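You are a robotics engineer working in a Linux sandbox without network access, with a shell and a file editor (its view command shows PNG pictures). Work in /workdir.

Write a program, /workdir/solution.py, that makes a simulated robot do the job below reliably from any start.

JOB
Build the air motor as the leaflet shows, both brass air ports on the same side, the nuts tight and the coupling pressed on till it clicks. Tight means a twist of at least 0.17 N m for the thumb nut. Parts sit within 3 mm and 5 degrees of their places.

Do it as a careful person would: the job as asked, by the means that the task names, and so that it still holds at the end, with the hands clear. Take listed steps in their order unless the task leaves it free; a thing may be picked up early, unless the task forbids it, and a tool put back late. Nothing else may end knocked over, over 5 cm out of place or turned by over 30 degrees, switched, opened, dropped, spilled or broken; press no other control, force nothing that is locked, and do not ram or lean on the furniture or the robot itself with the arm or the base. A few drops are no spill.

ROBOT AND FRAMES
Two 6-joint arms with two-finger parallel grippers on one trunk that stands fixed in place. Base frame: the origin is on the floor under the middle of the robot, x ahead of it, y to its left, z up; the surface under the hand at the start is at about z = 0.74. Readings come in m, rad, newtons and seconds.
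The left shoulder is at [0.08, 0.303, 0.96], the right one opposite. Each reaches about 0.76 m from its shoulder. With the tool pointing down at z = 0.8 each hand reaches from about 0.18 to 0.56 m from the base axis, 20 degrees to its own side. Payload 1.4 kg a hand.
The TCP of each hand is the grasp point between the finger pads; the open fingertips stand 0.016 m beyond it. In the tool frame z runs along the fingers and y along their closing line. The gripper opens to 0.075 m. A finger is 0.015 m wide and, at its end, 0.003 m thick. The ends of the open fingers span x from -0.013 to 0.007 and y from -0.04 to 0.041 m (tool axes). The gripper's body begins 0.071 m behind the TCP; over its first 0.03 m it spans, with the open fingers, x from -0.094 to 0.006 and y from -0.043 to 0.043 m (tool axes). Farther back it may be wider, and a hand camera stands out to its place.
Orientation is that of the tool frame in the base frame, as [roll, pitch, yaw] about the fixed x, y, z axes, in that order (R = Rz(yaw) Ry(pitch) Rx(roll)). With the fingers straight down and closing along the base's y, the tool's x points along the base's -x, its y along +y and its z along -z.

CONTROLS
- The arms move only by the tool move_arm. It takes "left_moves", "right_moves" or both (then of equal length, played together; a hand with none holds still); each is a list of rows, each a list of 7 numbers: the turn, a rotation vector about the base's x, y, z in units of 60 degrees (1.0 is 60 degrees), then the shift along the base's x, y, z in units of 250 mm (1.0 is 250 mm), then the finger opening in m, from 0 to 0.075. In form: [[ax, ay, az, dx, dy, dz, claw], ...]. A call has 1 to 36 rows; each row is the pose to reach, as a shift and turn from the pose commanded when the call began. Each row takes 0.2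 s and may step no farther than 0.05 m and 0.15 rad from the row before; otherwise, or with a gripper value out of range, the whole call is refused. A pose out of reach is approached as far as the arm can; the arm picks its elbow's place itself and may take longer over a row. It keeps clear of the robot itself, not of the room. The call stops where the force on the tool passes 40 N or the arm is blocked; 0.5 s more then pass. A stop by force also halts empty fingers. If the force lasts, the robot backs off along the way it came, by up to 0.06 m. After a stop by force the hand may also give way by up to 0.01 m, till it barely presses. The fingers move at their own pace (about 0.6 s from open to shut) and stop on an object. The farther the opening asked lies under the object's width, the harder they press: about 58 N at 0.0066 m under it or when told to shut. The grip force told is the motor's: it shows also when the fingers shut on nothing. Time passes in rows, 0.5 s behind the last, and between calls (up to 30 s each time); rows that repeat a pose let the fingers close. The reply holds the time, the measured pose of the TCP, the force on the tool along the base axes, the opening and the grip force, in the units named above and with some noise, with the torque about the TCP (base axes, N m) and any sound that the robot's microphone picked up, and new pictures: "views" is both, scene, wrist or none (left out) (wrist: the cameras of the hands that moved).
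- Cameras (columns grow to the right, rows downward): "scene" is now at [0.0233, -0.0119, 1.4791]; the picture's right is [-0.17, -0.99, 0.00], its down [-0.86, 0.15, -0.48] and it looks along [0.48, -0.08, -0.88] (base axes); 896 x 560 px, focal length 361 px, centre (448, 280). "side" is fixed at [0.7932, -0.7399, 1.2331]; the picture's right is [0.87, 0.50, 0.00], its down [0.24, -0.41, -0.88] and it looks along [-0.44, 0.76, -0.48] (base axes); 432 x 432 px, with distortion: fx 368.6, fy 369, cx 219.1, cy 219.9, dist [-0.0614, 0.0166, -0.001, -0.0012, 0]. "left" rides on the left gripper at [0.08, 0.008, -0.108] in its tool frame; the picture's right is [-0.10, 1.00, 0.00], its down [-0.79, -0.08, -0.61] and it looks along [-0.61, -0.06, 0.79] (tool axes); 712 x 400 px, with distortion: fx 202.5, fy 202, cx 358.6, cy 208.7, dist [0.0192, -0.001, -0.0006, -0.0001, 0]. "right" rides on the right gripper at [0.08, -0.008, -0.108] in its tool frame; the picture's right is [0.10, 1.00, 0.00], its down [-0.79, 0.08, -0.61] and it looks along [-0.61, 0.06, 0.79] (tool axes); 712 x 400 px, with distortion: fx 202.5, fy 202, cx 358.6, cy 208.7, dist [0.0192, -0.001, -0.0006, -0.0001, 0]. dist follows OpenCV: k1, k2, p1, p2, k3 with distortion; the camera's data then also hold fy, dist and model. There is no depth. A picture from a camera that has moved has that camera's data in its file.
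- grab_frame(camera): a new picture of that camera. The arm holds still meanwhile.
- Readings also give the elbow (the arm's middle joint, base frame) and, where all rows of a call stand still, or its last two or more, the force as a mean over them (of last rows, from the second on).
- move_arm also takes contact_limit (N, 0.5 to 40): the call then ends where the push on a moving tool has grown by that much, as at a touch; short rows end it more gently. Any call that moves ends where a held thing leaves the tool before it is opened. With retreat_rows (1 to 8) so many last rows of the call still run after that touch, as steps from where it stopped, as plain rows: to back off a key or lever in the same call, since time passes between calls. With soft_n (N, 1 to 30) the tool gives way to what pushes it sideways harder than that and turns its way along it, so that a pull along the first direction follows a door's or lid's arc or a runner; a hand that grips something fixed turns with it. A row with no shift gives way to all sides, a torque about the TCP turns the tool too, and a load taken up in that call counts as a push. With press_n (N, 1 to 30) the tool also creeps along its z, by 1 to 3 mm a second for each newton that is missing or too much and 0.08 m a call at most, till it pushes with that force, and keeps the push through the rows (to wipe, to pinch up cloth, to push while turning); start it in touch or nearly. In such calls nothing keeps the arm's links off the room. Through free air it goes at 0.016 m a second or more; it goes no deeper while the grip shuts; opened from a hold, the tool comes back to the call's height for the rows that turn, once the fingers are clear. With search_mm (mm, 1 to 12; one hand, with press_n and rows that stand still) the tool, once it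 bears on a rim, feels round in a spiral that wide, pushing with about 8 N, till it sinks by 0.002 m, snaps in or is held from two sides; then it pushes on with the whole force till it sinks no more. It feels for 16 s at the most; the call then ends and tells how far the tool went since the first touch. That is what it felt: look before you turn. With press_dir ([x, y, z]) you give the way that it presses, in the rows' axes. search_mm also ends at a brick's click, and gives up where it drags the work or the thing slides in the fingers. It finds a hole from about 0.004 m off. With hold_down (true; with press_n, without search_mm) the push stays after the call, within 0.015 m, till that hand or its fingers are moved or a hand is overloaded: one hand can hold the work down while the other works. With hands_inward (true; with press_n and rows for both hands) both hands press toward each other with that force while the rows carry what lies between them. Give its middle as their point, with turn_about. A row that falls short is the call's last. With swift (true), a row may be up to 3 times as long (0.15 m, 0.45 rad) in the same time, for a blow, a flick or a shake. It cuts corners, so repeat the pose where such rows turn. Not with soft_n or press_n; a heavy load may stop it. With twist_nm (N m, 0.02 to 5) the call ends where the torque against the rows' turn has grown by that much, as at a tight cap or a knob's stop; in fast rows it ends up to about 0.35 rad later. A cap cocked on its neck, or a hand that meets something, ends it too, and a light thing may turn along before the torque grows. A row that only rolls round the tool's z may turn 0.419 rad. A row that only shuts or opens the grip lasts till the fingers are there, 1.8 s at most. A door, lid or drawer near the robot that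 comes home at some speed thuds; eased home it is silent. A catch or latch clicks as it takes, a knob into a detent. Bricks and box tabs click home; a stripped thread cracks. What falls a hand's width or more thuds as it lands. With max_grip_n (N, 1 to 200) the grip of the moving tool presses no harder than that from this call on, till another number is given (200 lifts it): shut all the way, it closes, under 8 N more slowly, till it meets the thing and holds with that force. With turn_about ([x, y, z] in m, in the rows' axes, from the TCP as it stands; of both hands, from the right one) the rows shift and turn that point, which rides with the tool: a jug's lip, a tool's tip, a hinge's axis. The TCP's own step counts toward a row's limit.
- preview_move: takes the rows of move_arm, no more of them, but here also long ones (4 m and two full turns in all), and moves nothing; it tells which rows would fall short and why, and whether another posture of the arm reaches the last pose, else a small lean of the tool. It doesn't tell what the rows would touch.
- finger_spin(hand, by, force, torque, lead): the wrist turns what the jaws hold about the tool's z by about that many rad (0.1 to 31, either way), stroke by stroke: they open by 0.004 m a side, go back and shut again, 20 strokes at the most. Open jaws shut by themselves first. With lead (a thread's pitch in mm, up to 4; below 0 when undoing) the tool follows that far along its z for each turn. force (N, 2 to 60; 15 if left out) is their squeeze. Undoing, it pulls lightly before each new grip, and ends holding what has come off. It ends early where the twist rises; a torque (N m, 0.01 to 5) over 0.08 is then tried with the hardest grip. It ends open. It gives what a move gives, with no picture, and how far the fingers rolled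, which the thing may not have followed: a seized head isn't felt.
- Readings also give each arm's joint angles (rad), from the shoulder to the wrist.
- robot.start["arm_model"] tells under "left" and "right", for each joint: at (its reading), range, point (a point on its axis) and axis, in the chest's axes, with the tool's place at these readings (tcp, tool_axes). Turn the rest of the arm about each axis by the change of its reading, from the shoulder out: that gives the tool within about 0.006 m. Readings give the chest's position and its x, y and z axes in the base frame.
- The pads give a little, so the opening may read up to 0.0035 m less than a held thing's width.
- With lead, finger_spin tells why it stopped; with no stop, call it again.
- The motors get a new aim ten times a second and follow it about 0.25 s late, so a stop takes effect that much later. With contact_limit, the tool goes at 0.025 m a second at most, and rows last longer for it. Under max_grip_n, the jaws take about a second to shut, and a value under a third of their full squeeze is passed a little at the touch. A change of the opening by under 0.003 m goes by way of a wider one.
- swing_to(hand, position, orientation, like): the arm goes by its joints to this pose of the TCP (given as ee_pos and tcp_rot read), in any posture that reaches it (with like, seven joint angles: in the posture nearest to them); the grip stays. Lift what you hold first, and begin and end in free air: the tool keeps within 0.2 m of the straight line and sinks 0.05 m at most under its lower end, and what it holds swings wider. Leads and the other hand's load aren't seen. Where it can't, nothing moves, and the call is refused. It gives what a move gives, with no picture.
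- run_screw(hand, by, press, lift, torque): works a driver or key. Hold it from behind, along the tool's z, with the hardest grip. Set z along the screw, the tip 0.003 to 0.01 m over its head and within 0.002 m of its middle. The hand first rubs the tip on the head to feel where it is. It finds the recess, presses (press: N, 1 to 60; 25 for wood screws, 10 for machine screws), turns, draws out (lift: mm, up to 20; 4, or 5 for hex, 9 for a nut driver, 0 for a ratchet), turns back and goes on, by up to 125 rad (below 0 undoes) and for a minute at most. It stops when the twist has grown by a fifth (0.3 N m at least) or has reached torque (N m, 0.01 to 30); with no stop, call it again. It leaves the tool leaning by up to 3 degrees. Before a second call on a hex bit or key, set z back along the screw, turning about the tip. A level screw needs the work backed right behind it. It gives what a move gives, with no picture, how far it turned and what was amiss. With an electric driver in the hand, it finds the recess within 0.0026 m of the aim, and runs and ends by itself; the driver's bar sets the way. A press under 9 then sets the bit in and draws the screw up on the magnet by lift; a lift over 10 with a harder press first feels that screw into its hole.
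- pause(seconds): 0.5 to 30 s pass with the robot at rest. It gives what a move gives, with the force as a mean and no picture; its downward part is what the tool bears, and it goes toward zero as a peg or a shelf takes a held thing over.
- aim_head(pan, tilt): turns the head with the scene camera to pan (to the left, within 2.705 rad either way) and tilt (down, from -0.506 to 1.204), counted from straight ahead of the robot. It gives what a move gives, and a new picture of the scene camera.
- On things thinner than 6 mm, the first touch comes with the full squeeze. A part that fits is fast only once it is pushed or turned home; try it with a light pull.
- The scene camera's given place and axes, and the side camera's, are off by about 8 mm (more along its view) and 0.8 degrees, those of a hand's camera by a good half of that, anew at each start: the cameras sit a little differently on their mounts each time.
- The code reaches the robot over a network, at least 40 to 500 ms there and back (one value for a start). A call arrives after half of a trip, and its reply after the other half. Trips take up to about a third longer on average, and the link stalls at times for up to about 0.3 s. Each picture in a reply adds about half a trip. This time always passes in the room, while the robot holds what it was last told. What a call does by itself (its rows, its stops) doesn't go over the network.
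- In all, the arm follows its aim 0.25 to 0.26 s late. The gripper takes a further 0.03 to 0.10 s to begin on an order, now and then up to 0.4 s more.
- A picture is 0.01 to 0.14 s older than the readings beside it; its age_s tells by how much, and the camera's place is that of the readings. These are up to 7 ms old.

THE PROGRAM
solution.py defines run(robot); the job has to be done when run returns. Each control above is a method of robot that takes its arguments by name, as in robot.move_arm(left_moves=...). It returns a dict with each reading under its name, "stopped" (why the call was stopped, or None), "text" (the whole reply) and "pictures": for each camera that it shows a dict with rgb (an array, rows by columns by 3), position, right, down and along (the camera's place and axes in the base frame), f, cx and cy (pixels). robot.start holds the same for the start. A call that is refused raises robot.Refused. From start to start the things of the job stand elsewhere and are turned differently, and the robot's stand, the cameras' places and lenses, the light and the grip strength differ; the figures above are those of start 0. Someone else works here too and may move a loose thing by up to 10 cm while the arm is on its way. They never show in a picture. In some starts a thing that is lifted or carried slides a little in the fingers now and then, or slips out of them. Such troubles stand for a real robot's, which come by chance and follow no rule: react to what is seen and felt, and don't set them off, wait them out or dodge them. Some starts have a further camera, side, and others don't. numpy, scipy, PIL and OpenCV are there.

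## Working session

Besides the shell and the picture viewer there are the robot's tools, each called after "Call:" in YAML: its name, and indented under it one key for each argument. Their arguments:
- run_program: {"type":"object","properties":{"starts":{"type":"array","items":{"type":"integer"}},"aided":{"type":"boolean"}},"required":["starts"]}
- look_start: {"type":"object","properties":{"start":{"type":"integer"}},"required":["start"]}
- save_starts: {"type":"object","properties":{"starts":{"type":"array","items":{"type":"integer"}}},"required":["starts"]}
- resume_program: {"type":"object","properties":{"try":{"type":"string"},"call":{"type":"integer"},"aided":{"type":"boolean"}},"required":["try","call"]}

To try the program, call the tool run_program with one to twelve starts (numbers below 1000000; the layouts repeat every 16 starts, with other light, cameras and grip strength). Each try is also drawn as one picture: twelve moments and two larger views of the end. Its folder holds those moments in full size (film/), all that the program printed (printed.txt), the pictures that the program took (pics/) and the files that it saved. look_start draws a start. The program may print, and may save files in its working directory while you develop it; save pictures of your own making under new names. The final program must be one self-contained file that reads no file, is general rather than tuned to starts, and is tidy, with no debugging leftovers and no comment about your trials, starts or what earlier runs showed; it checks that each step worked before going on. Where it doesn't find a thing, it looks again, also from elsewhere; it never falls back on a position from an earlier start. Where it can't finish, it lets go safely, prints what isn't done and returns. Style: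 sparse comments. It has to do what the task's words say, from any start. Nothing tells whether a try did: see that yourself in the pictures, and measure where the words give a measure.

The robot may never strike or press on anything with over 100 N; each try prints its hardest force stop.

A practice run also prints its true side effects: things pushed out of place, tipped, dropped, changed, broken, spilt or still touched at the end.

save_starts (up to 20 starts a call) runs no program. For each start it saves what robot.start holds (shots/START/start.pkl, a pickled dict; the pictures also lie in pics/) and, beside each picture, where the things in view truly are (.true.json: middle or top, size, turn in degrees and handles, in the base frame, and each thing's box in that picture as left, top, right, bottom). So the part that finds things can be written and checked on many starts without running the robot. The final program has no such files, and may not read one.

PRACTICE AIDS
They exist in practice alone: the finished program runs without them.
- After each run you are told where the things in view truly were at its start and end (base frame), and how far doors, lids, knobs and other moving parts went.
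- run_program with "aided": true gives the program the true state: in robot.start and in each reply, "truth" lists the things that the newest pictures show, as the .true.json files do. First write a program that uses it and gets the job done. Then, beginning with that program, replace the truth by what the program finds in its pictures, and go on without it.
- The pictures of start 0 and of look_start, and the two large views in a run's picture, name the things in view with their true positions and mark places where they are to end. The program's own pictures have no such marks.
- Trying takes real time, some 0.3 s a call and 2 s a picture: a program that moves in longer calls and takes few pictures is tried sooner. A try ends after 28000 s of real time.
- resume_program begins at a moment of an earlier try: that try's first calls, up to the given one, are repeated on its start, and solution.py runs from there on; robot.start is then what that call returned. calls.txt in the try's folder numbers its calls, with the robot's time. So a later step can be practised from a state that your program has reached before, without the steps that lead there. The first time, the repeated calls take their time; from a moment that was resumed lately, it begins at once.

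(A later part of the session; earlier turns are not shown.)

```bash
cd /workdir && cat src/e_scene.py src/e_sweep.py
```

```text
class ToolFrame:
    """Where a hand truly is: its reading, plus errors of the joints (fixed, sagging, wandering) and of the mounts."""
    FIXED, SAG, WANDER, SHOULDER, FLANGE = slice(0, 6), slice(6, 10), slice(10, 16), slice(16, 22), slice(22, 28)
    DRIFT = 0.15 * DEG

    def __init__(self, filt, side, reply):
        self.filter, self.side, self.shape, self.name = filt, side, Gripper(), side
        sd = np.r_[np.array([0.8, 1, 1, 3.5, 3, 3.5, 0.3, 0.3, 0.3, 0.4]) * DEG, [self.DRIFT] * 6,
                   spread(4, 0.6), spread(0.6, 0.5)]
        self.i, self.errors, self.q, self.key = filt.add(self, sd), np.zeros(len(sd)), None, None
        self.errors[self.SAG] = np.array([0.3, 0.25, 0.45, 1.2]) * DEG
        # The arm is set up so that the joint errors shift the tool little in the middle of its range.
        q = joints(side, pose(DOWN, SHOULDER[side] * [0, 0.7, 0] + [0.38, 0, 0.85]))
        mix = np.eye(len(sd))
        mix[16:19, self.FIXED] = -DOWN @ jacobian(side, q)[:3]
        filt.P[self.i, self.i] = mix @ filt.P[self.i, self.i] @ mix.T
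        self.read(reply)

    def read(self, reply):
        self.reading, self.shape.gap = read_pose(reply, self.side), reply[self.side + "_finger_gap"]
        q = joints(self.side, self.reading)
        if q is not None:
            if self.q is not None:
                self.forget(np.exp(-np.abs(q - self.q) / 0.5 - np.abs(q - self.q).max() / 3))
            self.q = q

    def forget(self, stay):
        i, P, stay = np.arange(28)[self.WANDER] + self.i.start, self.filter.P, np.broadcast_to(stay, 6)
        self.errors[self.WANDER] *= stay
        P[i] *= stay[:, None]
        P[:, i] *= stay
        P[i, i] += (1 - stay ** 2) * self.DRIFT ** 2

    def design(self, q):
        T, points, axes = chain(self.side, q)
        hand = apply(T, [-0.04, 0, -0.11])
        levers = [(0.3 * points[2] + 0.4 * points[3] + 0.3 * hand - points[1]) / 0.3,
                  (0.5 * points[3] + 0.4 * hand - 0.9 * points[2]) / 0.25, (hand - points[3]) / 0.1, (hand - points[4]) / 0.1]
        sag = np.zeros((6, 4))
        sag[1:5] = np.diag([r[0] * a[1] - r[1] * a[0] for r, a in zip(levers, axes[1:])])
        return np.hstack([np.eye(6), sag, np.eye(6)])

    def mounts(self, e):
        shoulder = pose(None, SHOULDER[self.side])
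        return nudge(shoulder, e[self.SHOULDER]) @ inv(shoulder), nudge(np.eye(4), e[self.FLANGE])

    def true_pose(self, q):
        e = self.errors + self.filter.x[self.i]
        stand, flange = self.mounts(e)
        return stand @ forward(self.side, q + self.design(q) @ e[:16]) @ flange

    def joints_for(self, T):
        """The joint readings at which the hand is truly at T, and the room left to the joints' ends."""
        stand, flange = self.mounts(self.errors)
        true = joints(self.side, inv(stand) @ T @ inv(flange))
        if slack(true) < -0.2:
            return None, -1.0
        q = true - self.design(true - self.errors[self.FIXED]) @ self.errors[:16]
        return q, min(slack(q), slack(true) + 0.02, 6 * trunk_room(self.side, forward(self.side, q)))

    def pose(self):
        key = self.q.tobytes() + (self.errors + self.filter.x[self.i]).tobytes()
        if key != self.key:
            self.key, self.cached = key, self.true_pose(self.q)
        return self.cached

    def jacobian(self):
        J = np.zeros((6, len(self.filter.x)))
        J[:, self.i] = np.hstack([jacobian(self.side, self.q) @ self.design(self.q),
                                  adjoint(inv(self.pose()) @ pose(None, SHOULDER[self.side])), np.eye(6)])
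        return J

    def commit(self):
        self.errors += self.filter.x[self.i]


def term(filt, outline, rel, sigma):
    """What one outline, fitted at rel, says about the filter's unknowns."""
    now, A = filt.between(outline.view.camera, outline.body)
    H, b, _ = outline.measure(rel, sigma)
    soft = np.linalg.inv(np.eye(6) + H @ np.diag(spread(0.06, 0.1) ** 2))
    return A, soft @ H, soft @ (b + H @ (twist(now, rel) + A @ filt.x))


class Match:
    def __init__(self, outline, rel, prior):
        self.outline = outline
        self.rel, self.share = outline.settle(rel, prior, (2, 1.6, 1.3, 1))
        d = twist(outline.rel, self.rel)
        self.tint, self.surprise = outline.tint(self.rel)[0, 0], d @ prior @ d
        self.merit = self.share + 0.5 * self.tint
        self.score = self.merit - 0.008 * self.surprise
        self.place = outline.view.camera.pose() @ self.rel


def locate(view, body, others, cov, places=(None,)):
    """The best match of a body near its expected pose, or near one of several; None if it is out of sight."""
    cov = cov + np.diag(spread(0.15, 0.15) ** 2)
    found = []
    for place in places:
        outline = Outline(view, body, others, place)
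        if outline.size > 8:
            found += [(score, outline, rel) for score, rel in outline.search(cov, 3 if len(places) == 1 else 1)]
    found.sort(key=lambda f: -f[0])
    return max((Match(outline, rel, np.linalg.inv(cov)) for _, outline, rel in found[:4]),
               key=lambda m: m.score, default=None)


class Scene:
    """All that is known about the bench."""

    def __init__(self):
        self.filter = Filter()
        self.world = Frame(self.filter, None, np.eye(4), np.zeros(6))
        self.things, self.tools, self.walls = [], [], np.zeros((0, 3))

    def add(self, kind):
        thing = Frame(self.filter, None, np.eye(4), np.zeros(6), SHAPES[kind], kind)
        thing.port = thing.nearest = 0.0
        self.things.append(thing)
        return thing

    def all(self, kind):
        return [t for t in self.things if t.name == kind]

    def cloud(self, near, reach=0.3, without=None):
        clouds = [self.walls]
        for thing in self.things:
            T = thing.pose()
            if not thing.rides_on(without) and norm(T[:3, 3] - near) < reach + thing.shape.span:
                clouds.append(apply(T, thing.shape.skin))
        P = np.vstack(clouds)
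        return P[norm(P - near) < reach]

    def doubt(self, camera, body, P=None):
        A = self.filter.between(camera, body)[1]
        return A @ (self.filter.P if P is None else P) @ A.T

    def has_moved(self, view, thing, freedom):
        """Tries whether a thing is seen better with that much more variance, and if so grants it."""
        others = self.things + self.tools
        part = max((t for t in self.things if t.rides_on(thing) and (t is thing or t.name in ("cylinder", "plate"))),
                   key=lambda t: Outline(view, t, others).size * DISTINCT.get(t.shape.colour, 1))
        cov, A = self.doubt(view.camera, part), adjoint(inv(part.pose()) @ thing.pose())
        near = locate(view, part, others, cov)
        if near is None or near.share > 0.85 and near.surprise < 8:
            return False
        wide = locate(view, part, others, cov + A @ freedom @ A.T) or near
        d = twist(wide.outline.rel, wide.rel)
        odd = d @ np.linalg.solve(cov + np.diag(spread(0.3, 1) ** 2), d) > 12
        if odd and wide.share > 0.55 and wide.merit > max(0.68, near.merit + 0.05 - 0.004 * near.surprise):
            note("  MOVED", thing.name, part.name, f6(d), "%.2f > %.2f" % (wide.merit, near.merit))
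            self.filter.P[thing.i, thing.i] += freedom
            return True
        return False

    def lost(self, camera, thing, P=None):
        return ramp(np.sqrt(np.trace(self.doubt(camera, thing, P)[:3, :3])), 0.004, 0.015)

    def gather(self, view, order, wanted):
        """Matches things one after another, each narrowing the search for the next. Returns matches and terms."""
        found, terms, P = {}, [], self.filter.solve([])
        for thing in order + [t for t in order[:3] if t in wanted]:
            lost = self.lost(view.camera, thing, P)
            if thing in found or thing.name == "vane" and lost > 0.6 and thing not in wanted:
                continue
            match = locate(view, thing, self.things + self.tools, self.doubt(view.camera, thing, P) * (1 + lost ** 2))
            share, score = (0.42, 0.52) if thing in wanted else (0.56, 0.65)
            if match and match.share > share and match.score > score + 0.2 * lost:
                found[thing] = match
                terms.append(term(self.filter, match.outline, match.rel, 1))
                P = self.filter.solve(terms)
        return found, terms

    def fit(self, view, wanted=(), extra=3):
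        """Corrects the filter by one view, from the wanted things and a few landmarks. Returns the matches."""
        filt, others, camera = self.filter, self.things + self.tools, view.camera
        ranked = []
        for thing in self.things:
            if thing in wanted or not (isinstance(thing.parent, ToolFrame) or thing.name == "bearing"):
                C = apply(inv(camera.pose()) @ thing.pose(), thing.shape.middle)
                if C[2] > 0.02 and view.within(view.pixels(C), -40):
                    outline = Outline(view, thing, others)
                    if outline.seen > (0.08 if thing in wanted else 0.4):
                        ranked.append((outline.size * outline.seen * DISTINCT.get(thing.shape.colour, 1), thing))
        ranked = [thing for _, thing in sorted(ranked, key=lambda r: -r[0])]
        marks = [thing for thing in ranked if thing not in wanted][:extra]
        order, tries = [thing for thing in ranked if thing in wanted or thing in marks], []
        # A camera that is far out may begin with a false match, so other beginnings are tried as well.
        for first in order[:3] if marks and self.lost(camera, marks[0]) > 0.2 else order[:1]:
            tries.append(self.gather(view, sorted(order, key=lambda t: t is not first), wanted))
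            if sum(m.share > 0.65 and m.surprise < 9 for m in tries[-1][0].values()) == len(order):
                break
        found, terms = max(tries, key=lambda t: sum(m.score - 0.6 for m in t[0].values()), default=({}, []))
        filt.solve(terms)
        outlines = [Outline(view, thing, others) for thing in found]
        for sigma in (1.3, 1, 1):
            terms = [term(filt, o, filt.between(camera, o.body)[0], sigma) for o in outlines if o.size > 4]
            filt.solve(terms)
        filt.commit(terms)
        for thing in found:
            if thing.name in SIDED:
                sign = self.port_sign if thing.name in PORTS else self.hole_sign
                thing.port += sign(view, thing, 1) - sign(view, thing, -1)
        return found

    def hole_sign(self, view, rack, side):
        """How much of the rim of a hole is seen at one end of the bearing rack, less a share of what might be."""
        outline = Outline(view, rack, self.tools, rack.pose() @ pose(np.diag([side, side, 1])))
        outline.weight = outline.weight * (norm(outline.P - [0, 0.055, 0.016]) < 0.007)
        note("  hole", side, "%.1f %.2f" % (outline.linear(outline.rel)[3].sum(), outline.measure(outline.rel, 1)[2]))
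        return 8 * outline.linear(outline.rel)[3].sum() * (outline.measure(outline.rel, 1)[2] - 0.5)

    def port_sign(self, view, thing, side):
        """Brass seen on one flank of a part, less a share of what a port there would show, in square mm."""
        T, eye, (half, level) = thing.pose() @ pose(np.diag([side, side, 1])), view.camera.pose()[:3, 3], PORTS[thing.name]
        across = np.linspace(-half, half, 5)
        P = apply(T, np.array(block(across, [-30.2], level + across) + block(across, [-29], [level + half + 1.2])) * MM)
        facing = unit(eye - P) @ T[:3, :3]
        area = np.r_[-facing[:25, 1] * 0.16 * half ** 2, facing[25:, 2] * half] * view.within(view.project(P))
        for other in self.things + self.tools:
            U = inv(T if other is thing else other.pose())
            area *= ~other.shape.blocks(apply(U, P), apply(U, eye))
        rim = view.project(apply(T, np.array(block((-8, 8), (-32, -25), (level - 8, level + 8))) * MM))
        mask = cv2.fillConvexPoly(np.zeros(view.size[::-1], np.uint8), cv2.convexHull(np.round(rim).astype(np.int32)), 1)
        for other in self.all("nut") + self.all("vane"):
            rim = np.clip(view.project(apply(other.pose(), other.shape.corners)), -2000, 2000).round().astype(np.int32)
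            cv2.polylines(cv2.fillConvexPoly(mask, cv2.convexHull(rim), 0), [cv2.convexHull(rim)], True, 0, 5)
        expected, pixel = np.maximum(area, 0).sum(), apply(inv(view.camera.pose()), P[12])[2] / view.f[0] / MM
        brass = (view.colour("brass") * mask).sum() * pixel ** 2
        return (min(brass, 0.7 * expected + 5) - 0.2 * expected) / max(pixel, 1)


DISTINCT = {"metal": 0.4, "orange": 0.5, "white": 0.15}
PORTS = {"base": (4, 8), "cylinder": (5, 20)}
SIDED = (*PORTS, "bearing rack")
# ---------------------------------------------------------------- finding things anywhere on the bench

CELL = 0.004
GRID = np.stack(np.meshgrid(np.arange(0.1, 0.95, CELL), np.arange(-0.72, 0.72, CELL), indexing="ij"), -1)
COUNTS = {"cylinder": 1, "plate": 1, "nut": 2, "coupling": 1, "bearing": 2, "bearing rack": 1, "vane rack": 1,
          "base": 1, "rotor": 1}
# The ways in which parts may lie after a fall: which way is then down, in their own axes.
FALLS = {"nut": [(1, 0, 0), (0.939, 0, -0.344), (0, 0, 1)], "coupling": [(1, 0, 0)], "rotor": [(1, 0, 0)],
         "cylinder": block((0.594, -0.594), (0.805, -0.805), [0])}
LEAN = 27 * DEG


def from_above(view, image, height=0.0):
    """A picture laid out over the grid of the bench."""
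    C = apply(inv(view.camera.pose()), np.dstack([GRID, np.full(GRID.shape[:2], TABLE + height)]))
    uv = view.pixels(C)
    return view.sample(image, uv) * (view.within(uv) & (C[..., 2] > 0.03))


def largest(mask):
    count, labels, stats, _ = cv2.connectedComponentsWithStats(mask.astype(np.uint8), connectivity=4)
    return (labels == 1 + stats[1:, 4].argmax() if count > 1 else labels > 0).astype(np.uint8)


def round_kernel(size):
    return cv2.getStructuringElement(cv2.MORPH_ELLIPSE, (int(size / CELL) | 1,) * 2)


def leaning_box(rim):
    """Points on a box that leans back from the front edge of an outline and is no wider than that edge."""
    if not len(rim):
        return np.zeros((0, 3))
    turns = [rz(np.arctan2(*rim.sum(0)[::-1]) + a) for a in np.linspace(-0.6, 0.6, 61)]
    R = max(turns, key=lambda R: np.sum(rim @ R[:2, 0] < (rim @ R[:2, 0]).min() + 0.008))
    depth, side = (rim @ R[:2, :2]).T
    front = side[depth < depth.min() + 0.025]
    foot = np.c_[depth, np.clip(side, front.min(), front.max()), np.full(len(rim), TABLE)]
    return np.vstack([foot + [0.4 * h, 0, h] for h in np.arange(0, 0.29, 0.02)]) @ R.T


def free_bench(view):
    """The part of the grid that is bench top, and points on the leaflet that stands on it."""
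    bench = (from_above(view, view.colour("bench")) > 0.5).astype(np.uint8)
    bench = largest(cv2.morphologyEx(bench, cv2.MORPH_OPEN, round_kernel(0.012)))
    rim = max(cv2.findContours(bench, cv2.RETR_EXTERNAL, cv2.CHAIN_APPROX_SIMPLE)[0], key=len)
    bench = cv2.fillPoly(bench, [rim], 1)
    whole = cv2.fillPoly(0 * bench, [cv2.convexHull(rim)], 1)
    notch = (whole > bench) & (GRID[..., 0] > 0.4)
    notch = cv2.morphologyEx(notch.astype(np.uint8), cv2.MORPH_OPEN, round_kernel(0.06))
    leaflet = largest(notch * cv2.dilate((from_above(view, view.colour("white")) > 0.5).astype(np.uint8), round_kernel(0.1)))
    bench = whole * cv2.morphologyEx(bench, cv2.MORPH_CLOSE, round_kernel(0.1), borderValue=0) > leaflet
    hidden = GRID[leaflet > cv2.erode(leaflet, round_kernel(0.012), borderValue=1)][::3]
    return cv2.erode(bench.astype(np.uint8), round_kernel(0.02)), leaning_box(hidden)


def in_picture(view, region):
    """The pixels that show a region of the grid."""
    uv = np.stack(np.meshgrid(*(np.arange(1.5, n, 4) for n in view.size)), -1)
    cell = ((view.on_plane(uv, TABLE)[..., :2] - GRID[0, 0]) / CELL).astype(np.float32)
    return cv2.resize(cv2.remap(region.astype(np.float32), cell[..., 1], cell[..., 0], cv2.INTER_LINEAR), view.size)


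def peaks(view, shape, others, allowed, count, level):
    """Places on the bench where the picture has a blob of the shape's colour and size."""
    plain = shape.colour in ("metal", "white")
    image = view.colour("grey" if plain else shape.colour) * in_picture(view, allowed)
    for other in others:
        if isinstance(other.shape, Shape) and (plain or other.shape.colour == shape.colour):
            for blob in other.shape.blobs:
                rim = cv2.convexHull(np.round(view.project(apply(other.pose(), blob))).astype(np.int32))
                cv2.polylines(cv2.fillConvexPoly(image, rim, 0), [rim], True, 0, 3)
    level += 0.022 if shape.colour == "red" else min(shape.middle[2], 0.03)
    image = from_above(view, image, level)
    width = min(shape.radius, 0.06) / CELL / 1.6
    score = (cv2.GaussianBlur(image, (0, 0), width) - 0.7 * cv2.GaussianBlur(image, (0, 0), 3 * width)) * allowed
    score *= score >= cv2.dilate(score, round_kernel(shape.radius + 0.01))
    found, least = [], max(0.04, 0.2 * score.max())
    while len(found) < count and score.max() > least:
        found.append(np.r_[GRID[np.unravel_index(score.argmax(), score.shape)], TABLE + level])
        score[norm(GRID - found[-1][:2]) < max(0.02, 1.2 * shape.radius)] = 0
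    return found


def resting(kind, down, turn=0.0):
    """The pose of a part that rests on the level zero, with its middle over the origin."""
    shape = SHAPES[kind]
    R = rz(turn) @ ry(np.arccos(-down[2])) @ rz(-np.arctan2(down[1], down[0]))
    return pose(R, [*-(R @ shape.middle)[:2], -(np.vstack(shape.blobs) @ R[2]).min()])


def way_down(thing):
    """Of the ways in which a thing can rest, the one that it is nearest to."""
    return min(np.array([-UP, *FALLS.get(thing.name, ())]), key=lambda down: thing.pose()[2, :3] @ down)


def lying(T):
    return lean(T) > 50 * DEG


def shape_at(kind, T):
    """A rotor that lies may have rolled, so its slots are left out."""
    return SHAPES["lying rotor" if kind == "rotor" and lying(T) else kind]


def rests(kind, fallen):
    """The ways a thing may rest over the origin, as groups of poses with their covariance."""
    shape = SHAPES[kind]
    step, side = (15 if shape.radius > 0.03 else 30) * DEG, max(4, shape.radius / MM / 8)
    poses = [pose(rz(a)) for a in np.arange(0, shape.period or step, step)]
    if kind == "bearing":
        poses = poses * fallen + [pose(rot(LEAN * v), UP * 0.02) for v in (0 * UP, *(rz(a)[0] for a in np.arange(6) * np.pi / 3))]
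    yield poses, np.diag(spread([side, side, 0.5], [0.5, 0.5, 0.3 * step / DEG]) ** 2)
    for down in (d for d in FALLS.get(kind, ()) if fallen and d[0] >= 0):
        poses = [resting(kind, down, a) for a in np.arange(12 if down[0] else 1) * np.pi / 6]
        A = adjoint(inv(poses[0]))
        yield poses, A @ np.diag(spread([8, 8, 0.5], [0.5, 0.5, 9]) ** 2) @ A.T


def detect(view, kind, others, allowed, count=4, fallen=False, level=0.0):
    """Matches of a kind of thing within a region, the best first."""
    shape, matches, found = SHAPES[kind], [], []
    for point in peaks(view, shape, others, allowed, count, level):
        for poses, cov in rests(kind, fallen):
            body = Frame(Filter(), None, np.eye(4), np.zeros(6), shape_at(kind, poses[0]), kind)
            height = TABLE + apply(poses[0], shape.middle)[2]
            x, y, _ = view.on_plane(view.project(point), height) if lying(poses[0]) else point
            match = locate(view, body, others, cov, [shifted(T, [x, y, TABLE + level]) for T in poses])
            if match and match.share > 0.5 and match.score > 0.75:
                matches.append(match)
    for match in sorted(matches, key=lambda m: 0.03 * lying(m.place) - m.score):
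        if all(norm(apply(match.place, shape.middle) - apply(m.place, shape.middle)) > 0.012 for m in found):
            found.append(match)
    return found
```

```bash
cd /workdir && cat src/f_arm.py src/g_grasp.py
```

```text
# ---------------------------------------------------------------- moving the arms

STIFFNESS = np.array([80, 80, 80, 40, 10, 10])
STICK = 2.4 * MM


class Trouble(Exception):
    """A step has failed in a way that the caller may be able to mend."""


class Stopped(Trouble):
    """The robot has ended a move on its force reading."""


def camera_mount(side):
    s = 1 if side == "left" else -1
    return rigid(pose(np.array([[-0.0975 * s, -0.7866, -0.6097], [0.9952, -0.077 * s, -0.0597 * s], [0, -0.6126, 0.7904]]),
                      [0.08, 0.008 * s, -0.1066]))


class Arm:
    """One arm. Poses given to it are true poses of the tool."""

    def __init__(self, robot, scene, side):
        self.robot, self.scene, self.side = robot, scene, side
        self.tool = ToolFrame(scene.filter, side, robot.start)
        self.camera = Frame(scene.filter, self.tool, camera_mount(side), spread([4, 4, 6], 0.4))
        self.command, self.opening, self.held, self.other = self.tool.reading, 0.075, None, None
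        self.reply, self.load, self.trim, self.grip_gap = robot.start, 0.0, np.zeros(3), 0.0
        self.adrift, self.failures = False, []
        self.home = pose(tool_axes(0), [0.24, np.sign(SHOULDER[side][1]) * 0.44, 0.95])
        scene.tools.append(self.tool)

    def pose(self):
        return self.tool.pose()

    def reach(self, *poses):
        """The room left to the joints' ends and to the other arm's side of the bench."""
        return min(min(self.tool.joints_for(T)[1], 3 * (np.sign(self.home[1, 3]) * T[1, 3] + 0.22)) for T in poses)

    def outward(self, T):
        return unit((T[:3, 3] - SHOULDER[self.side]) * [1, 1, 0])

    def take(self, reply):
        self.reply = reply
        for tool in self.scene.tools:
            tool.read(reply)
        return reply

    def play(self, commands, opening=None, **options):
        self.opening = self.opening if opening is None else opening
        for i in range(0, len(commands), 36):
            part = commands[i:i + 36]
            rows = [[*(rotvec(T[:3, :3] @ self.command[:3, :3].T) / (60 * DEG)).tolist(),
                     *((T[:3, 3] - self.command[:3, 3]) / 0.25).tolist(), float(self.opening)] for T in part]
            reply = self.take(self.robot.move_arm(**{self.side + "_moves": rows}, **options))
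            short = "out of reach" in reply["text"]
            self.command = self.tool.reading if reply["stopped"] or short else part[-1]
            self.adrift |= bool(reply["stopped"]) or short
            if self.held and self.tool.shape.gap < 0.45 * self.grip_gap:
                lost = self.let_go()
                with suppress(Stopped):
                    self.relax()
                raise Trouble("the %s slipped out of the fingers" % lost.name)
            if reply["stopped"] and "twist_nm" not in options:
                raise Stopped("the %s arm was stopped: %s" % (self.side, reply["stopped"]))
            if short and norm(commands[-1][:3, 3] - self.command[:3, 3]) > 0.015:
                raise Trouble("the %s arm fell short" % self.side)
            if reply["stopped"] or short:
                break
        return reply

    def let_go(self):
        thing, self.held, self.load = self.held, None, 0.0
        thing.attach(self.scene.world)
        return thing

    def aim(self, T, push=0.0):
        """The joint command that holds the hand at T under its load while it pushes down."""
        q, room = self.tool.joints_for(T)
        if q is None or room < -0.01 and room < self.tool.joints_for(self.pose())[1] - 0.01:
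            raise Trouble("a pose is out of reach")
        force = (self.load - push) * T[2, :3]
        point = apply(self.held.rel, self.held.shape.middle) if self.held else np.array([0, 0, 0.016])
        return q + jacobian(self.side, q).T @ np.r_[force, np.cross(point, force)] / STIFFNESS

    def follow(self, poses, opening=None, step=0.04, hold=2, push=0.0, **options):
        """Goes through the poses, from each to the next by its joints."""
        commands, q = [self.command], joints(self.side, self.command)
        for T in poses:
            goal = np.clip(self.aim(T, push), Q_MIN - [0, 0, 0.06, 0, 0, 0], Q_MAX)
            q = goal if q is None else q
            d = twist(commands[-1], forward(self.side, goal))
            n = max(1, int(np.ceil(max(norm(d[:3]) / step, norm(d[3:]) / 0.14))))
            while True:
                part = [forward(self.side, q + (goal - q) * (i + 1) / n) for i in range(n)]
                steps = np.array([twist(a, b) for a, b in zip([commands[-1], *part], part)])
                if norm(steps[:, :3]).max() < 0.048 and norm(steps[:, 3:]).max() < 0.147 or n > 80:
                    break
                n += 1
            commands, q = commands + part, goal
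        return self.play(commands[1:] + commands[-1:] * hold, opening, **options)

    def line(self, T, opening=None, step=0.02, **options):
        start = self.pose()
        n = max(1, int(np.ceil(norm(T[:3, 3] - start[:3, 3]) / step)))
        return self.follow([blend(start, T, (i + 1) / n) for i in range(n)], opening, **options)

    def miss(self, T):
        return T[:3, 3] - self.pose()[:3, 3]

    def sink(self, T, gain=0.0, **options):
        """A step down to T. The joints stick, so the command leads by the trim, which is learnt in free air."""
        self.line(shifted(T, self.trim), **options)
        self.trim = np.clip(self.trim + np.clip(gain * self.miss(T), -0.005, 0.005), -0.012, 0.012)
        return self.miss(T)

    def relax(self):
        """Takes the lead out of the command, so that the hand stays where it is when it is shaken."""
        self.follow([self.pose()], hold=1)

    def fingers(self, opening, **options):
        return self.play([self.command], opening, **options)

    def view(self):
        return View(self.robot.grab_frame(camera=self.side)["pictures"][self.side], self.camera)

    def look(self, *wanted, watch=None):
        """Takes a picture and fits it. The held part may have slid, and the watched one may have been moved."""
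        for again in (0, 1):
            if again:
                self.take(self.robot.pause(seconds=0.7))
            view, T = self.view(), self.pose()
            if self.held:
                slide = self.held.variance(spread([0, 0, 4], 0), pose(None, T[:3, 3]))
                slide += self.held.variance(spread([0.5 + 3 * again, 0, 0.5 + 3 * again], [0, 6 + 8 * again, 0]), T)
                self.scene.has_moved(view, self.held, slide)
            if watch:
                shove = watch.variance(spread([6, 6, 0], [0, 0, 8]), pose(None, watch.pose()[:3, 3]))
                self.scene.has_moved(view, watch, shove)
            found = self.scene.fit(view, wanted)
            if wanted[0] in found and len(set(found) & set(wanted)) >= min(2, len(wanted)):
                break
        return found

    def surface(self, T=None):
        """Points on the hand, the forearm and the upper arm."""
        T = self.pose() if T is None else T
        t = np.linspace(0, 1, 7)[:, None, None, None]
        hand = [(p[:, None] * t + p * (1 - t)).reshape(-1, 3) for p in Gripper.pieces(self.tool.shape.gap)]
        hand = np.unique(np.round(np.vstack(hand) / 0.008), axis=0) * 0.008
        points = chain(self.side, self.tool.joints_for(T)[0])[1]
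        bones = np.vstack([np.linspace(points[i], points[i + 1], 9) for i in (1, 2, 3)])
        ball = 0.04 * unit(np.array(block(*[(-1, 0, 1)] * 3), float))
        return np.vstack([apply(T, hand), (bones[:, None] + ball).reshape(-1, 3)])

    def clearance(self, T, gap, points):
        low = min(apply(T, p)[:, 2].min() for p in Gripper.pieces(gap)[::-1]) - TABLE
        return min(low, Gripper.distance(apply(inv(T), points), gap))

    def outline(self, T):
        """Corners of the hand and its load."""
        P = np.vstack(Gripper.pieces(self.opening))
        return apply(T, np.vstack([P, apply(self.held.rel, self.held.shape.corners)]) if self.held else P)

    def above(self, T, height):
        """A pose higher up. A nearly straight arm misses its aim, so it is drawn in as it rises."""
        q = self.tool.joints_for(T)[0]
        straight = 1 if q is None else ramp(q[2], 55 * DEG, 40 * DEG)
        return shifted(T, height * (UP - 0.4 * straight * self.outward(T)))

    def raised(self, T, level):
        """Poses that take the hand and its load from T up above a level, drawing in where the reach ends."""
        path, need = [], level - self.outline(T)[:, 2].min()
        steps = int(np.ceil(need / 0.03))
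        for i in range(steps):
            options = [shifted(self.above(T, need / steps), k * 0.004 * self.outward(T)) for k in (*range(0, -14, -1), 1, 2, 3)]
            T = next((U for bend in (48 * DEG * (i > 0), 0) for U in options
                      if self.reach(U) > 0.015 and self.tool.joints_for(U)[0][2] > bend), options[0])
            path.append(T)
        return path

    def route_room(self, poses, gap):
        """The least room that the hand and its load have along a route, not counting its tight ends."""
        qs = [self.tool.joints_for(T) for T in poses]
        if min(room for _, room in qs[1:]) < 0:
            return -1.0
        points = np.vstack([self.scene.cloud(self.pose()[:3, 3], 2, self.held), self.other.surface()])
        load = self.held and ConvexHull(apply(self.held.rel, self.held.shape.corners)).equations
        least = 0.03
        for (a, _), (b, _) in zip(qs, qs[1:]):
            for t in np.linspace(0, 1, int(np.abs(b - a).max() / 0.04) + 2)[1:]:
                T = self.tool.true_pose(a + t * (b - a))
                near = points[np.abs(points - T[:3, 3]).max(1) < 0.28]
                room = self.clearance(T, gap, near)
                if self.held:
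                    P = apply(inv(T), near[norm(near - T[:3, 3]) < 0.11])
                    room = min(room, self.outline(T)[:, 2].min() - TABLE, *(P @ load[:, :3].T + load[:, 3]).max(1))
                ends = min(norm(T[:3, 3] - E[:3, 3]) for E in (poses[0], poses[-1]))
                least = min(least, room + max(0, 0.014 - 0.25 * ends))
        return least

    def route(self, T, opening=None, least=0.003):
        """Poses that lead to T through free air, or None. Corners are repeated so that they are not cut."""
        start, best = self.pose(), (least, None)
        gap = max(self.tool.shape.gap, self.opening if opening is None else opening)
        routes = [(0, []), (0.85, []), (0.87, []), (0.89, []), (0.87, [self.home]), (0.835, [])]
        for level, via in routes[int(norm(T[:2, 3] - start[:2, 3]) > 0.04):]:
            up, down = self.raised(start, level), [T, *self.raised(T, level)]
            poses = [*up, *up[-1:] * 2, *via, *down[1:][-1:] * 2, *down[::-1]]
            best = max(best, (self.route_room([start, *poses], gap), poses), key=lambda b: b[0])
            if best[0] > 0.012:
                break
        return best[1]

    def travel(self, T, opening=None, route=None):
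        route = route or self.route(T, opening)
        if not route:
            raise Trouble("no free way for the %s arm" % self.side)
        self.follow(route, opening, hold=4)
        self.trim = -STICK * UP
        if norm(self.miss(T)) > 0.025:
            raise Trouble("the %s hand did not get to its place" % self.side)

    def park(self):
        if norm(self.pose()[:3, 3] - self.home[:3, 3]) > 0.02:
            self.travel(self.home, route=self.route(self.home, least=-0.02))
        if self.adrift:
            # After a move that was cut short, only an absolute move tells again what the robot is aiming at.
            T = forward(self.side, self.aim(self.home))
            self.take(self.robot.swing_to(hand=self.side, position=T[:3, 3].tolist(),
                                          orientation=Rotation.from_matrix(T[:3, :3]).as_euler("xyz").tolist()))
            self.command, self.adrift = T, False
# ---------------------------------------------------------------- choosing a grip

TILTS = np.array([0, 10, 20, 30, 38, 45, 50, 52.5, 55, 60, 62, 64, -15]) * DEG
AROUND = np.arange(-180, 180, 15) * DEG


class Grip:
    """Where a part is gripped: how low the fingertips reach on it, its width there, and from which headings."""

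    def __init__(self, tip, width, turns=None, back=0.0, room=22, x=0.0):
        self.tip, self.width, self.back, self.x = tip * MM, width * MM, back * MM, x * MM
        self.turns = None if turns is None else np.array([t + k for t in turns for k in (0, 180)]) * DEG
        self.wide, self.narrow = min(0.075, self.width + room * MM), self.width + 0.008

    def tool(self, turn, tilt):
        """The tool's pose in the part's frame."""
        R = tool_axes(turn, tilt)
        pad = np.array([4 * MM * np.clip(tilt / (20 * DEG), -1, 1), 0, 0.016])
        return pose(R, rz(turn) @ [-self.back, 0, 0] + [self.x, 0, self.tip] - R @ pad)

    def holds(self, tilts):
        """Pairs of a cost and the tool's poses on the part that have it."""
        return [(1.5 * tilt ** 2 + 0.3 * (tilt < 0), [self.tool(a, tilt) for a in (AROUND if self.turns is None else self.turns)])
                for tilt in TILTS if tilts[0] - 0.1 < tilt / DEG < tilts[1] + 0.1]


class Pinch(Grip):
    """A grip on a fallen part, at a place on its axis and at the given angles between the fingers and that axis."""

    def __init__(self, place, width, turns, angles):
        super().__init__(place - 4, width, turns)
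        self.angles = np.array(angles) * DEG

    def holds(self, tilts):
        ways = [tool_axes(turn + np.pi * (a < 0), a) for turn in self.turns for a in self.angles]
        return [(0.0, [pose(R, UP * (self.tip + 0.004) - 0.0105 * R[:, 2]) for R in ways])]


GRIPS = {"base": [Grip(5, 54, (-33, 33)), Grip(8, 54, (-33, 33))], "cylinder": [Grip(16, 54, (-33, 33))],
         "plate": [Grip(2.5, 54, (-30, 0, 30)), Grip(6, 54, (-30, 0, 30))], "rotor": [Grip(55, 10, range(0, 180, 15), room=36)],
         "bearing": [Grip(4.5, 26)], "nut": [Grip(16, 24)],
         "vane": [Grip(28, 3, (0,), 3), Grip(31, 3, (0,), 3.5), Grip(31.5, 3, (-7, 7), 3.5)],
         "coupling": [Grip(10, 22), Grip(16.5, 22, back=-1), Grip(26.5, 15, back=-1.5)]}
SHAFT, FLANKS, NUT = Grip(63, 10, range(0, 180, 15)), Grip(44, 55.5, (-8, 0, 8), -1), Grip(18, 24, room=11)
# Grips for a part whose flanks are out of reach: by a stud, or by one end with a finger in the middle hole.
ENDS = {"base": [Grip(52, 6, range(0, 180, 30), x=x) for x in STUDS],
        "cylinder": [Grip(32, 20.5, turns, room=16, x=x) for turns in ([90], [75, 105]) for x in (-30, 30)],
        "plate": [Grip(9.5, 28, turns, room=16, x=x) for turns in ([90], [75, 105]) for x in (-26, 26)]}
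PINCHES = {"nut": (20, 24, [0]), "coupling": (13, 22, [0]), "rotor": (33, 36, [0]), "cylinder": (25, 54, [-34, 34])}
SHANK = Pinch(5, 14, [0], (-124, -130, -136, 138, 143))
WEIGHTS = {"base": 4.0, "cylinder": 1.7, "plate": 2.5, "rotor": 2.5, "bearing": 0.2, "vane": 0.0, "nut": 0.4, "coupling": 0.3}


def strain(arm, T, gaps, points, rise, least=0.0025):
    """The cost of coming down to T from rise above it; infinite where that cannot be done."""
    room = arm.reach(T)
    if room < 0.03:
        return np.inf
    room = min(room, arm.reach(arm.above(T, rise)))
    if room < 0.03 or arm.reach(shifted(T, 0.004 * arm.outward(T))) < 0:
        return np.inf
    floor = min(apply(T, p)[:, 2].min() for p in Gripper.BODY) - TABLE - 0.002
    P, q = apply(inv(T), points), arm.tool.joints_for(T)[0]
    free = min(floor, *(Gripper.distance(P - h * T[2, :3], gap) for h in (0, 0.012, 0.03) for gap in gaps))
    if free < least:
        return np.inf
    failed = sum(norm(d[:3]) < 0.08 and norm(d[3:]) < 0.35 for d in (twist(T, U) for U in arm.failures))
    stretched = 2 * ramp(q[2], 52 * DEG, 26 * DEG) + 3 * ramp(q[2], 36 * DEG, 26 * DEG)
    return 0.04 / room + stretched + failed + (floor < 0.007) + 0.003 / (free - least + 0.001) + 0.1 * abs(q[5])


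class Plan:
    """Which arm takes which thing, the tool's pose on the thing, and the thing's pose at the end."""

    def __init__(self, cost, arm, thing, grip, hold, target):
        self.cost, self.arm, self.thing, self.grip, self.hold, self.target = cost, arm, thing, grip, hold, target


def spun(targets, turns=AROUND):
    return [T @ pose(rz(a)) for T in targets for a in turns]


def best_end(arm, grip, ends, points, rise):
    """The cheapest of the tool poses at which a part might be left, as (cost, pose)."""
    return min(((strain(arm, T, (grip.width, grip.narrow), points, rise, -0.001), T) for T in ends), key=lambda e: e[0])


def plan_carry(scene, arms, thing, targets, rise, tilts=(-15, 60), grips=None, headings=AROUND, sweep=0.0, here=None):
    """The best way to take a thing, unless it is held already, and bring it down to one of the targets; or None."""
    here, best = thing.pose() if here is None else here, None
    points = [scene.cloud(T[:3, 3], 0.3, thing) for T in (here, targets[0])]
    for arm in arms:
        if arm.held is thing:
            turns = [0] if thing.shape.period or lying(targets[0]) else np.subtract(headings, heading(inv(thing.rel)) + np.pi)
            cost, end = best_end(arm, arm.grip, [T @ inv(thing.rel) for T in spun(targets, turns)], points[1], rise)
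            return Plan(cost, arm, thing, arm.grip, inv(thing.rel), end @ thing.rel) if cost < np.inf else None
    skin = np.vstack([apply(inv(thing.pose()) @ t.pose(), t.shape.skin) for t in scene.things if t.rides_on(thing)])
    for grip in grips or GRIPS[thing.name]:
        own = skin[skin[:, 2] > grip.tip + 0.03]
        for base, holds in grip.holds(tilts):
            for arm in (a for a in arms if not a.held and (not best or best.cost > base + 0.4)):
                end = None
                for hold in holds:
                    cost = base + strain(arm, here @ hold, [grip.wide], points[0], 0.025)
                    if cost == np.inf or Gripper.distance(apply(inv(hold), own), grip.wide, False) < 0.001:
                        continue
                    if end is None or grip.turns is not None:
                        turns = np.subtract(headings, heading(hold) + np.pi) if grip.turns is None else [0]
                        more, end = best_end(arm, grip, [T @ hold for T in spun(targets, turns)], points[1], rise)
                    if sweep and more < np.inf:
                        more += max(strain(arm, here @ pose(rz(a)) @ hold, [grip.width], points[0], rise)
                                    for a in np.linspace(0, sweep, 6)[1:-1])
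                    if cost + more < (best.cost if best else np.inf):
                        best = Plan(cost + more, arm, thing, grip, hold, end @ inv(hold))
        if best:
            break
    return best
```

```bash
cd /workdir && cat src/h_bench.py
```

```text
# ---------------------------------------------------------------- knowing the bench

SIDES = np.array([0, 70, -70, 35, -35]) * DEG


def note(*words):
    pass


class Bench:
    """Finds the things and keeps track of them."""

    def __init__(self, robot):
        self.robot, self.scene = robot, Scene()
        self.filter, self.world = self.scene.filter, self.scene.world
        self.left, self.right = self.arms = [Arm(robot, self.scene, side) for side in SHOULDER]
        self.left.other, self.right.other = self.right, self.left
        self.neck = Frame(self.filter, None, np.eye(4), np.zeros(6))
        self.head = Frame(self.filter, self.neck, np.eye(4), spread([6, 6, 10], 0.8))
        self.built, self.top, self.base, self.sought = [], None, None, None
        for arm in self.arms:
            match = locate(View(robot.start["pictures"][arm.side], arm.camera), arm.tool, [],
                           self.scene.doubt(arm.camera, arm.tool))
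            if match and match.share > 0.4:
                self.filter.commit([term(self.filter, match.outline, match.rel, 1)])
        self.doubt, self.errors = self.filter.P.copy(), [arm.tool.errors.copy() for arm in self.arms]

    def overview(self, pan=0.0, tilt=1.0):
        for arm in self.arms:
            arm.park()
        picture = self.robot.aim_head(pan=pan, tilt=tilt)["pictures"]["scene"]
        self.neck.rel = told_pose(picture)
        return View(picture, self.head)

    def peek(self, point, turn=0.0):
        """Brings a free hand's camera near a point, from a heading turned by about that much. Returns the arm."""
        options = []
        for arm in self.arms:
            out = arm.outward(pose(None, point))
            for a, tilt, back in block(np.linspace(-92, 92, 9) * DEG, TILTS[:5], (0.0, 0.04, 0.08, 0.13, 0.2)):
                yaw = np.arctan2(out[1], out[0]) + a
                T = pose(tool_axes(yaw, tilt), [*(point[:2] - back * rz(yaw)[:2, 0]), 0.865])
                seen, across = apply(inv(T @ arm.camera.rel), point), max(0, -np.sign(arm.home[1, 3]) * T[1, 3])
                rim = max(0, -seen[1] / seen[2] - 0.55)
                options.append((norm(seen) + 0.03 * tilt + 0.15 * abs(a - turn) + 0.25 * rim + across, arm, T))
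        for _, arm, T in sorted(options, key=lambda o: o[0]):
            if not arm.held and arm.reach(T) > 0.08 and arm.clearance(T, 0.06, self.scene.walls) > 0.025:
                arm.other.park()
                route = arm.route(T, 0.06)
                if route:
                    arm.travel(T, 0.06, route)
                    return arm
        raise Trouble("no hand can look there")

    def settle(self, thing, level=TABLE):
        """Takes in that a thing stands or lies on a level."""
        thing.shape, down = shape_at(thing.name, thing.pose()), way_down(thing)
        level += resting(thing.name, down)[2, 3]
        self.filter.constrain(self.world, thing, lambda T: [T[2, 3] - level, *T[:2, :3] @ down], [0.05 * MM, 1e-3, 1e-3])

    def found_at(self, thing, T):
        """Starts afresh with a thing that one picture shows at T."""
        sd = spread([20, 20, 0.05], [0.05, 0.05, 9 * bool(thing.shape.period or lying(T))])
        thing.reset(self.world, T, np.zeros(6))
        thing.loosen(spread([20, 20, 8], [3, 3, 0]) if thing.name == "bearing" else sd, pose(None, T[:3, 3]))
        thing.shape, thing.nearest = shape_at(thing.name, T), 0.0

    def survey(self, number=0):
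        """Finds every thing with the head, then looks at each from near."""
        scene, pans = self.scene, np.array([0, 0.35, -0.35, 0, 0]) + 0.1 * np.sin(2 * number)
        scene.things.clear()
        self.filter.P = np.pad(self.doubt, (0, len(self.filter.x) - len(self.doubt))) * (1 + 0.5 * number)
        for arm, errors in zip(self.arms, self.errors):
            arm.tool.errors = errors.copy()
        for pan, tilt in zip(pans, (1.0, 0.9, 0.9, 0.7, 1.2)):
            view, known = self.overview(pan, tilt), len(scene.things)
            if not known:
                self.top, scene.walls = free_bench(view)
            for kind, count in COUNTS.items():
                need = count - len(scene.all(kind))
                for match in detect(view, kind, scene.things, self.top, need + 2, number > 0)[:need] if need else ():
                    self.found_at(scene.add(kind), match.place)
            scene.fit(view, scene.things[known:])
            if len(scene.things) == sum(COUNTS.values()):
                break
        else:
            raise Trouble("not found: " + ", ".join(k for k, n in COUNTS.items() if len(scene.all(k)) < n))
        for y in (-0.06, -0.02, 0.02, 0.06):
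            vane = scene.add("vane")
            vane.reset(scene.all("vane rack")[0], pose(None, [0, y, 0.006]), spread([0.8, 0.5, 0.2], [1.5, 1, 1]))
            vane.attach(self.world)
        for arm in self.arms:
            arm.tool.read(self.robot.start)
            scene.fit(View(self.robot.start["pictures"][arm.side], arm.camera), (), 7)
            arm.tool.read(arm.reply)
        for thing in sorted(scene.things[:-4], key=lambda t: (t.name != "cylinder", t.name == "bearing", t.pose()[1, 3])):
            self.study(thing)
        self.base = scene.all("base")[0]
        self.top, scene.walls = free_bench(self.overview(pans[0]))

    def study(self, thing):
        """Looks at a thing from near, and from other sides while there is doubt about it."""
        if thing.name == "bearing":
            return self.study_bearing(thing)
        for turn in SIDES:
            if not turn and thing.name in ("nut", "coupling", "rotor", "plate") and 0 < thing.nearest < 0.3:
                return
            view = self.peek(apply(thing.pose(), thing.shape.middle), turn).view()
            found = self.scene.fit(view, [thing], 5)
            for other in found:
                distance = norm(view.camera.pose()[:3, 3] - other.pose()[:3, 3])
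                other.nearest = min(other.nearest or 1, distance)
            if thing not in found:
                if not self.find_again(view, thing, 0.14) and turn:
                    break
            elif thing.name == "vane rack":
                return self.scene.fit(view, self.scene.all("vane"), 0)
            elif thing.name == "rotor" and not lying(thing.pose()):
                places = [thing.pose() @ pose(rz(a)) for a in np.arange(-45, 45, 15) * DEG]
                return self.choose(view, thing, places, spread([1, 1, 0], [0, 0, 5]))
            elif thing.name not in SIDED or abs(thing.port) > 25 or lying(thing.pose()):
                return self.face_port(thing)
        if thing.name in SIDED and thing.nearest:
            return self.face_port(thing)
        raise Trouble("the %s is not to be seen" % thing.name)

    def face_port(self, thing):
        """Turns the model round if the port was seen on its other flank. Says whether it did."""
        if thing.port >= 0 or lying(thing.pose()):
            return False
        note("  FLIP", thing.name, thing.port)
        thing.turn(rz(np.pi))
        thing.loosen(spread([2, 2, 0], [0, 0, 3]))
        thing.port *= -1
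        return True

    def choose(self, view, thing, places, sd):
        """Moves a thing to the one of several poses that the view bears out best."""
        others = self.scene.things + self.scene.tools
        match = locate(view, thing, others, self.scene.doubt(view.camera, thing) + thing.variance(sd), places)
        if match:
            thing.turn((inv(thing.pose()) @ view.camera.pose() @ match.outline.rel)[:3, :3])
            thing.loosen(sd)
        return self.scene.fit(view, [thing], 0)

    def bearing_rests(self, bearing):
        """The ways a bearing may rest along its line of sight (flat, on a peg, leaning on one), in its present frame."""
        T, middle = bearing.pose(), bearing.shape.middle
        C = T[:3, :3] @ self.scene.doubt(self.world, bearing)[:3, :3] @ T[:3, :3].T
        way, point = np.r_[C[:2, 2] / (C[2, 2] + MM ** 2), 1], apply(T, middle) - middle
        P = self.scene.cloud(point, 0.2, bearing)
        bench, rack, leaning, raised, motor = (point + way * (TABLE + z * MM - point[2]) for z in (0, 16, 21, 26, 70))
        rests = [pose(None, p) for p in (bench, rack, motor)
                 if abs(P[norm((P - p)[:, :2]) < 0.011, 2].max(initial=TABLE) - p[2]) < 0.003]
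        for peg in apply(self.scene.all("bearing rack")[0].pose(), [[0, y * MM, 0.026] for y in PEGS]):
            out = (leaning - peg) * [1, 1, 0]
            if norm(raised - peg) < 0.009:
                rests.append(pose(None, (raised + peg) / 2))
            if 0.011 < norm(out) < 0.024:
                rests.append(pose(rot(LEAN * np.cross(UP, unit(out))), leaning - 0.002 * unit(out)))
        return [inv(T) @ U for U in rests or [T]]

    def study_bearing(self, bearing):
        """One or two views from near tell in which way a bearing rests."""
        scene, rests, scores, sd = self.scene, self.bearing_rests(bearing), [], spread([4, 4, 1], [3, 3, 0])
        for turn in SIDES:
            view = self.peek(apply(bearing.pose(), bearing.shape.middle), turn).view()
            scene.fit(view, (), 5)
            matches = [locate(view, bearing, scene.things + scene.tools, np.diag(sd ** 2), [bearing.pose() @ T]) for T in rests]
            note("  rests", *["%s %.2f/%.2f" % (show(bearing.pose() @ T), *((m.share, m.score) if m else (0, 0))) for T, m in zip(rests, matches)])
            if any(m and m.share > 0.55 and m.score > 0.7 for m in matches):
                scores.append([m.score if m else 0.5 for m in matches])
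                if len(scores) == min(2, len(rests)):
                    T = bearing.pose() @ rests[np.sum(scores, 0).argmax()]
                    bearing.reset(self.world, T, sd)
                    scene.fit(view, [bearing], 0)
                    note("  bearing", show(bearing.pose()))
                    return lean(T) < LEAN / 2 and self.settle(bearing, T[2, 3])
            elif self.find_again(view, bearing, 0.14):
                rests, scores = self.bearing_rests(bearing), []
        raise Trouble("the bearing is not to be seen")

    def crown(self, thing):
        """The thing itself, or the top of what is built on it."""
        return next((t for t in self.built[::-1] if t.name in ("plate", "cylinder") and t.rides_on(thing)), thing)

    def find_again(self, view, thing, reach):
        """Searches a view for a thing that has left its place."""
        others = [t for t in self.scene.things if not t.rides_on(thing)] + self.scene.tools
        part, before = self.crown(thing), thing.pose()
        rel, region = inv(before) @ part.pose(), self.top * (norm(GRID - apply(before, thing.shape.middle)[:2]) < reach)
        matches = detect(view, part.name, others, region, 4, True, rel[2, 3])
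        if matches:
            T = matches[0].place @ inv(rel)
            note("  FOUND", thing.name, show(before), "->", show(T), " ".join("%.2f" % m.score for m in matches))
            if part is thing:
                thing.port = 0.0
            if thing.name in PORTS and not lying(T) and np.cos(heading(T) - heading(before)) < 0:
                T = T @ pose(rz(np.pi))
            self.found_at(thing, T)
            self.scene.fit(view, [part], 0)
        return bool(matches)

    def examine(self, thing):
        """Looks anew from near at a thing that may have been disturbed."""
        part = self.crown(thing)
        arm = self.peek(apply(part.pose(), part.shape.middle))
        if part is not thing:
            arm.look(part, thing, watch=thing)
        else:
            if thing.name in FALLS:
                self.find_again(arm.view(), thing, 0.06)
            thing.nearest = 0.0
            self.study(thing)

    def take_stock(self):
        """Checks with the head that the loose things are where they were, and follows those that are not."""
        view = self.overview()
        loose = [t for t in self.scene.things if t.parent is self.world and "rack" not in t.name]
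        found = self.scene.fit(view, [self.crown(t) for t in loose])
        for thing in loose:
            T, match = thing.pose(), found.get(self.crown(thing))
            if match and T[2, 3] > TABLE + 0.005 and norm(T[:2, 3] - self.base.pose()[:2, 3]) < 0.04:
                continue
            doubtful = not match or match.merit < 0.75
            if thing is self.sought:
                if doubtful and not self.find_again(view, thing, 0.2):
                    self.find_again(view, thing, 2)
            elif not doubtful or thing.name == "vane" or not self.find_again(view, thing, 0.2):
                continue
            with suppress(Trouble):
                self.examine(thing)
```

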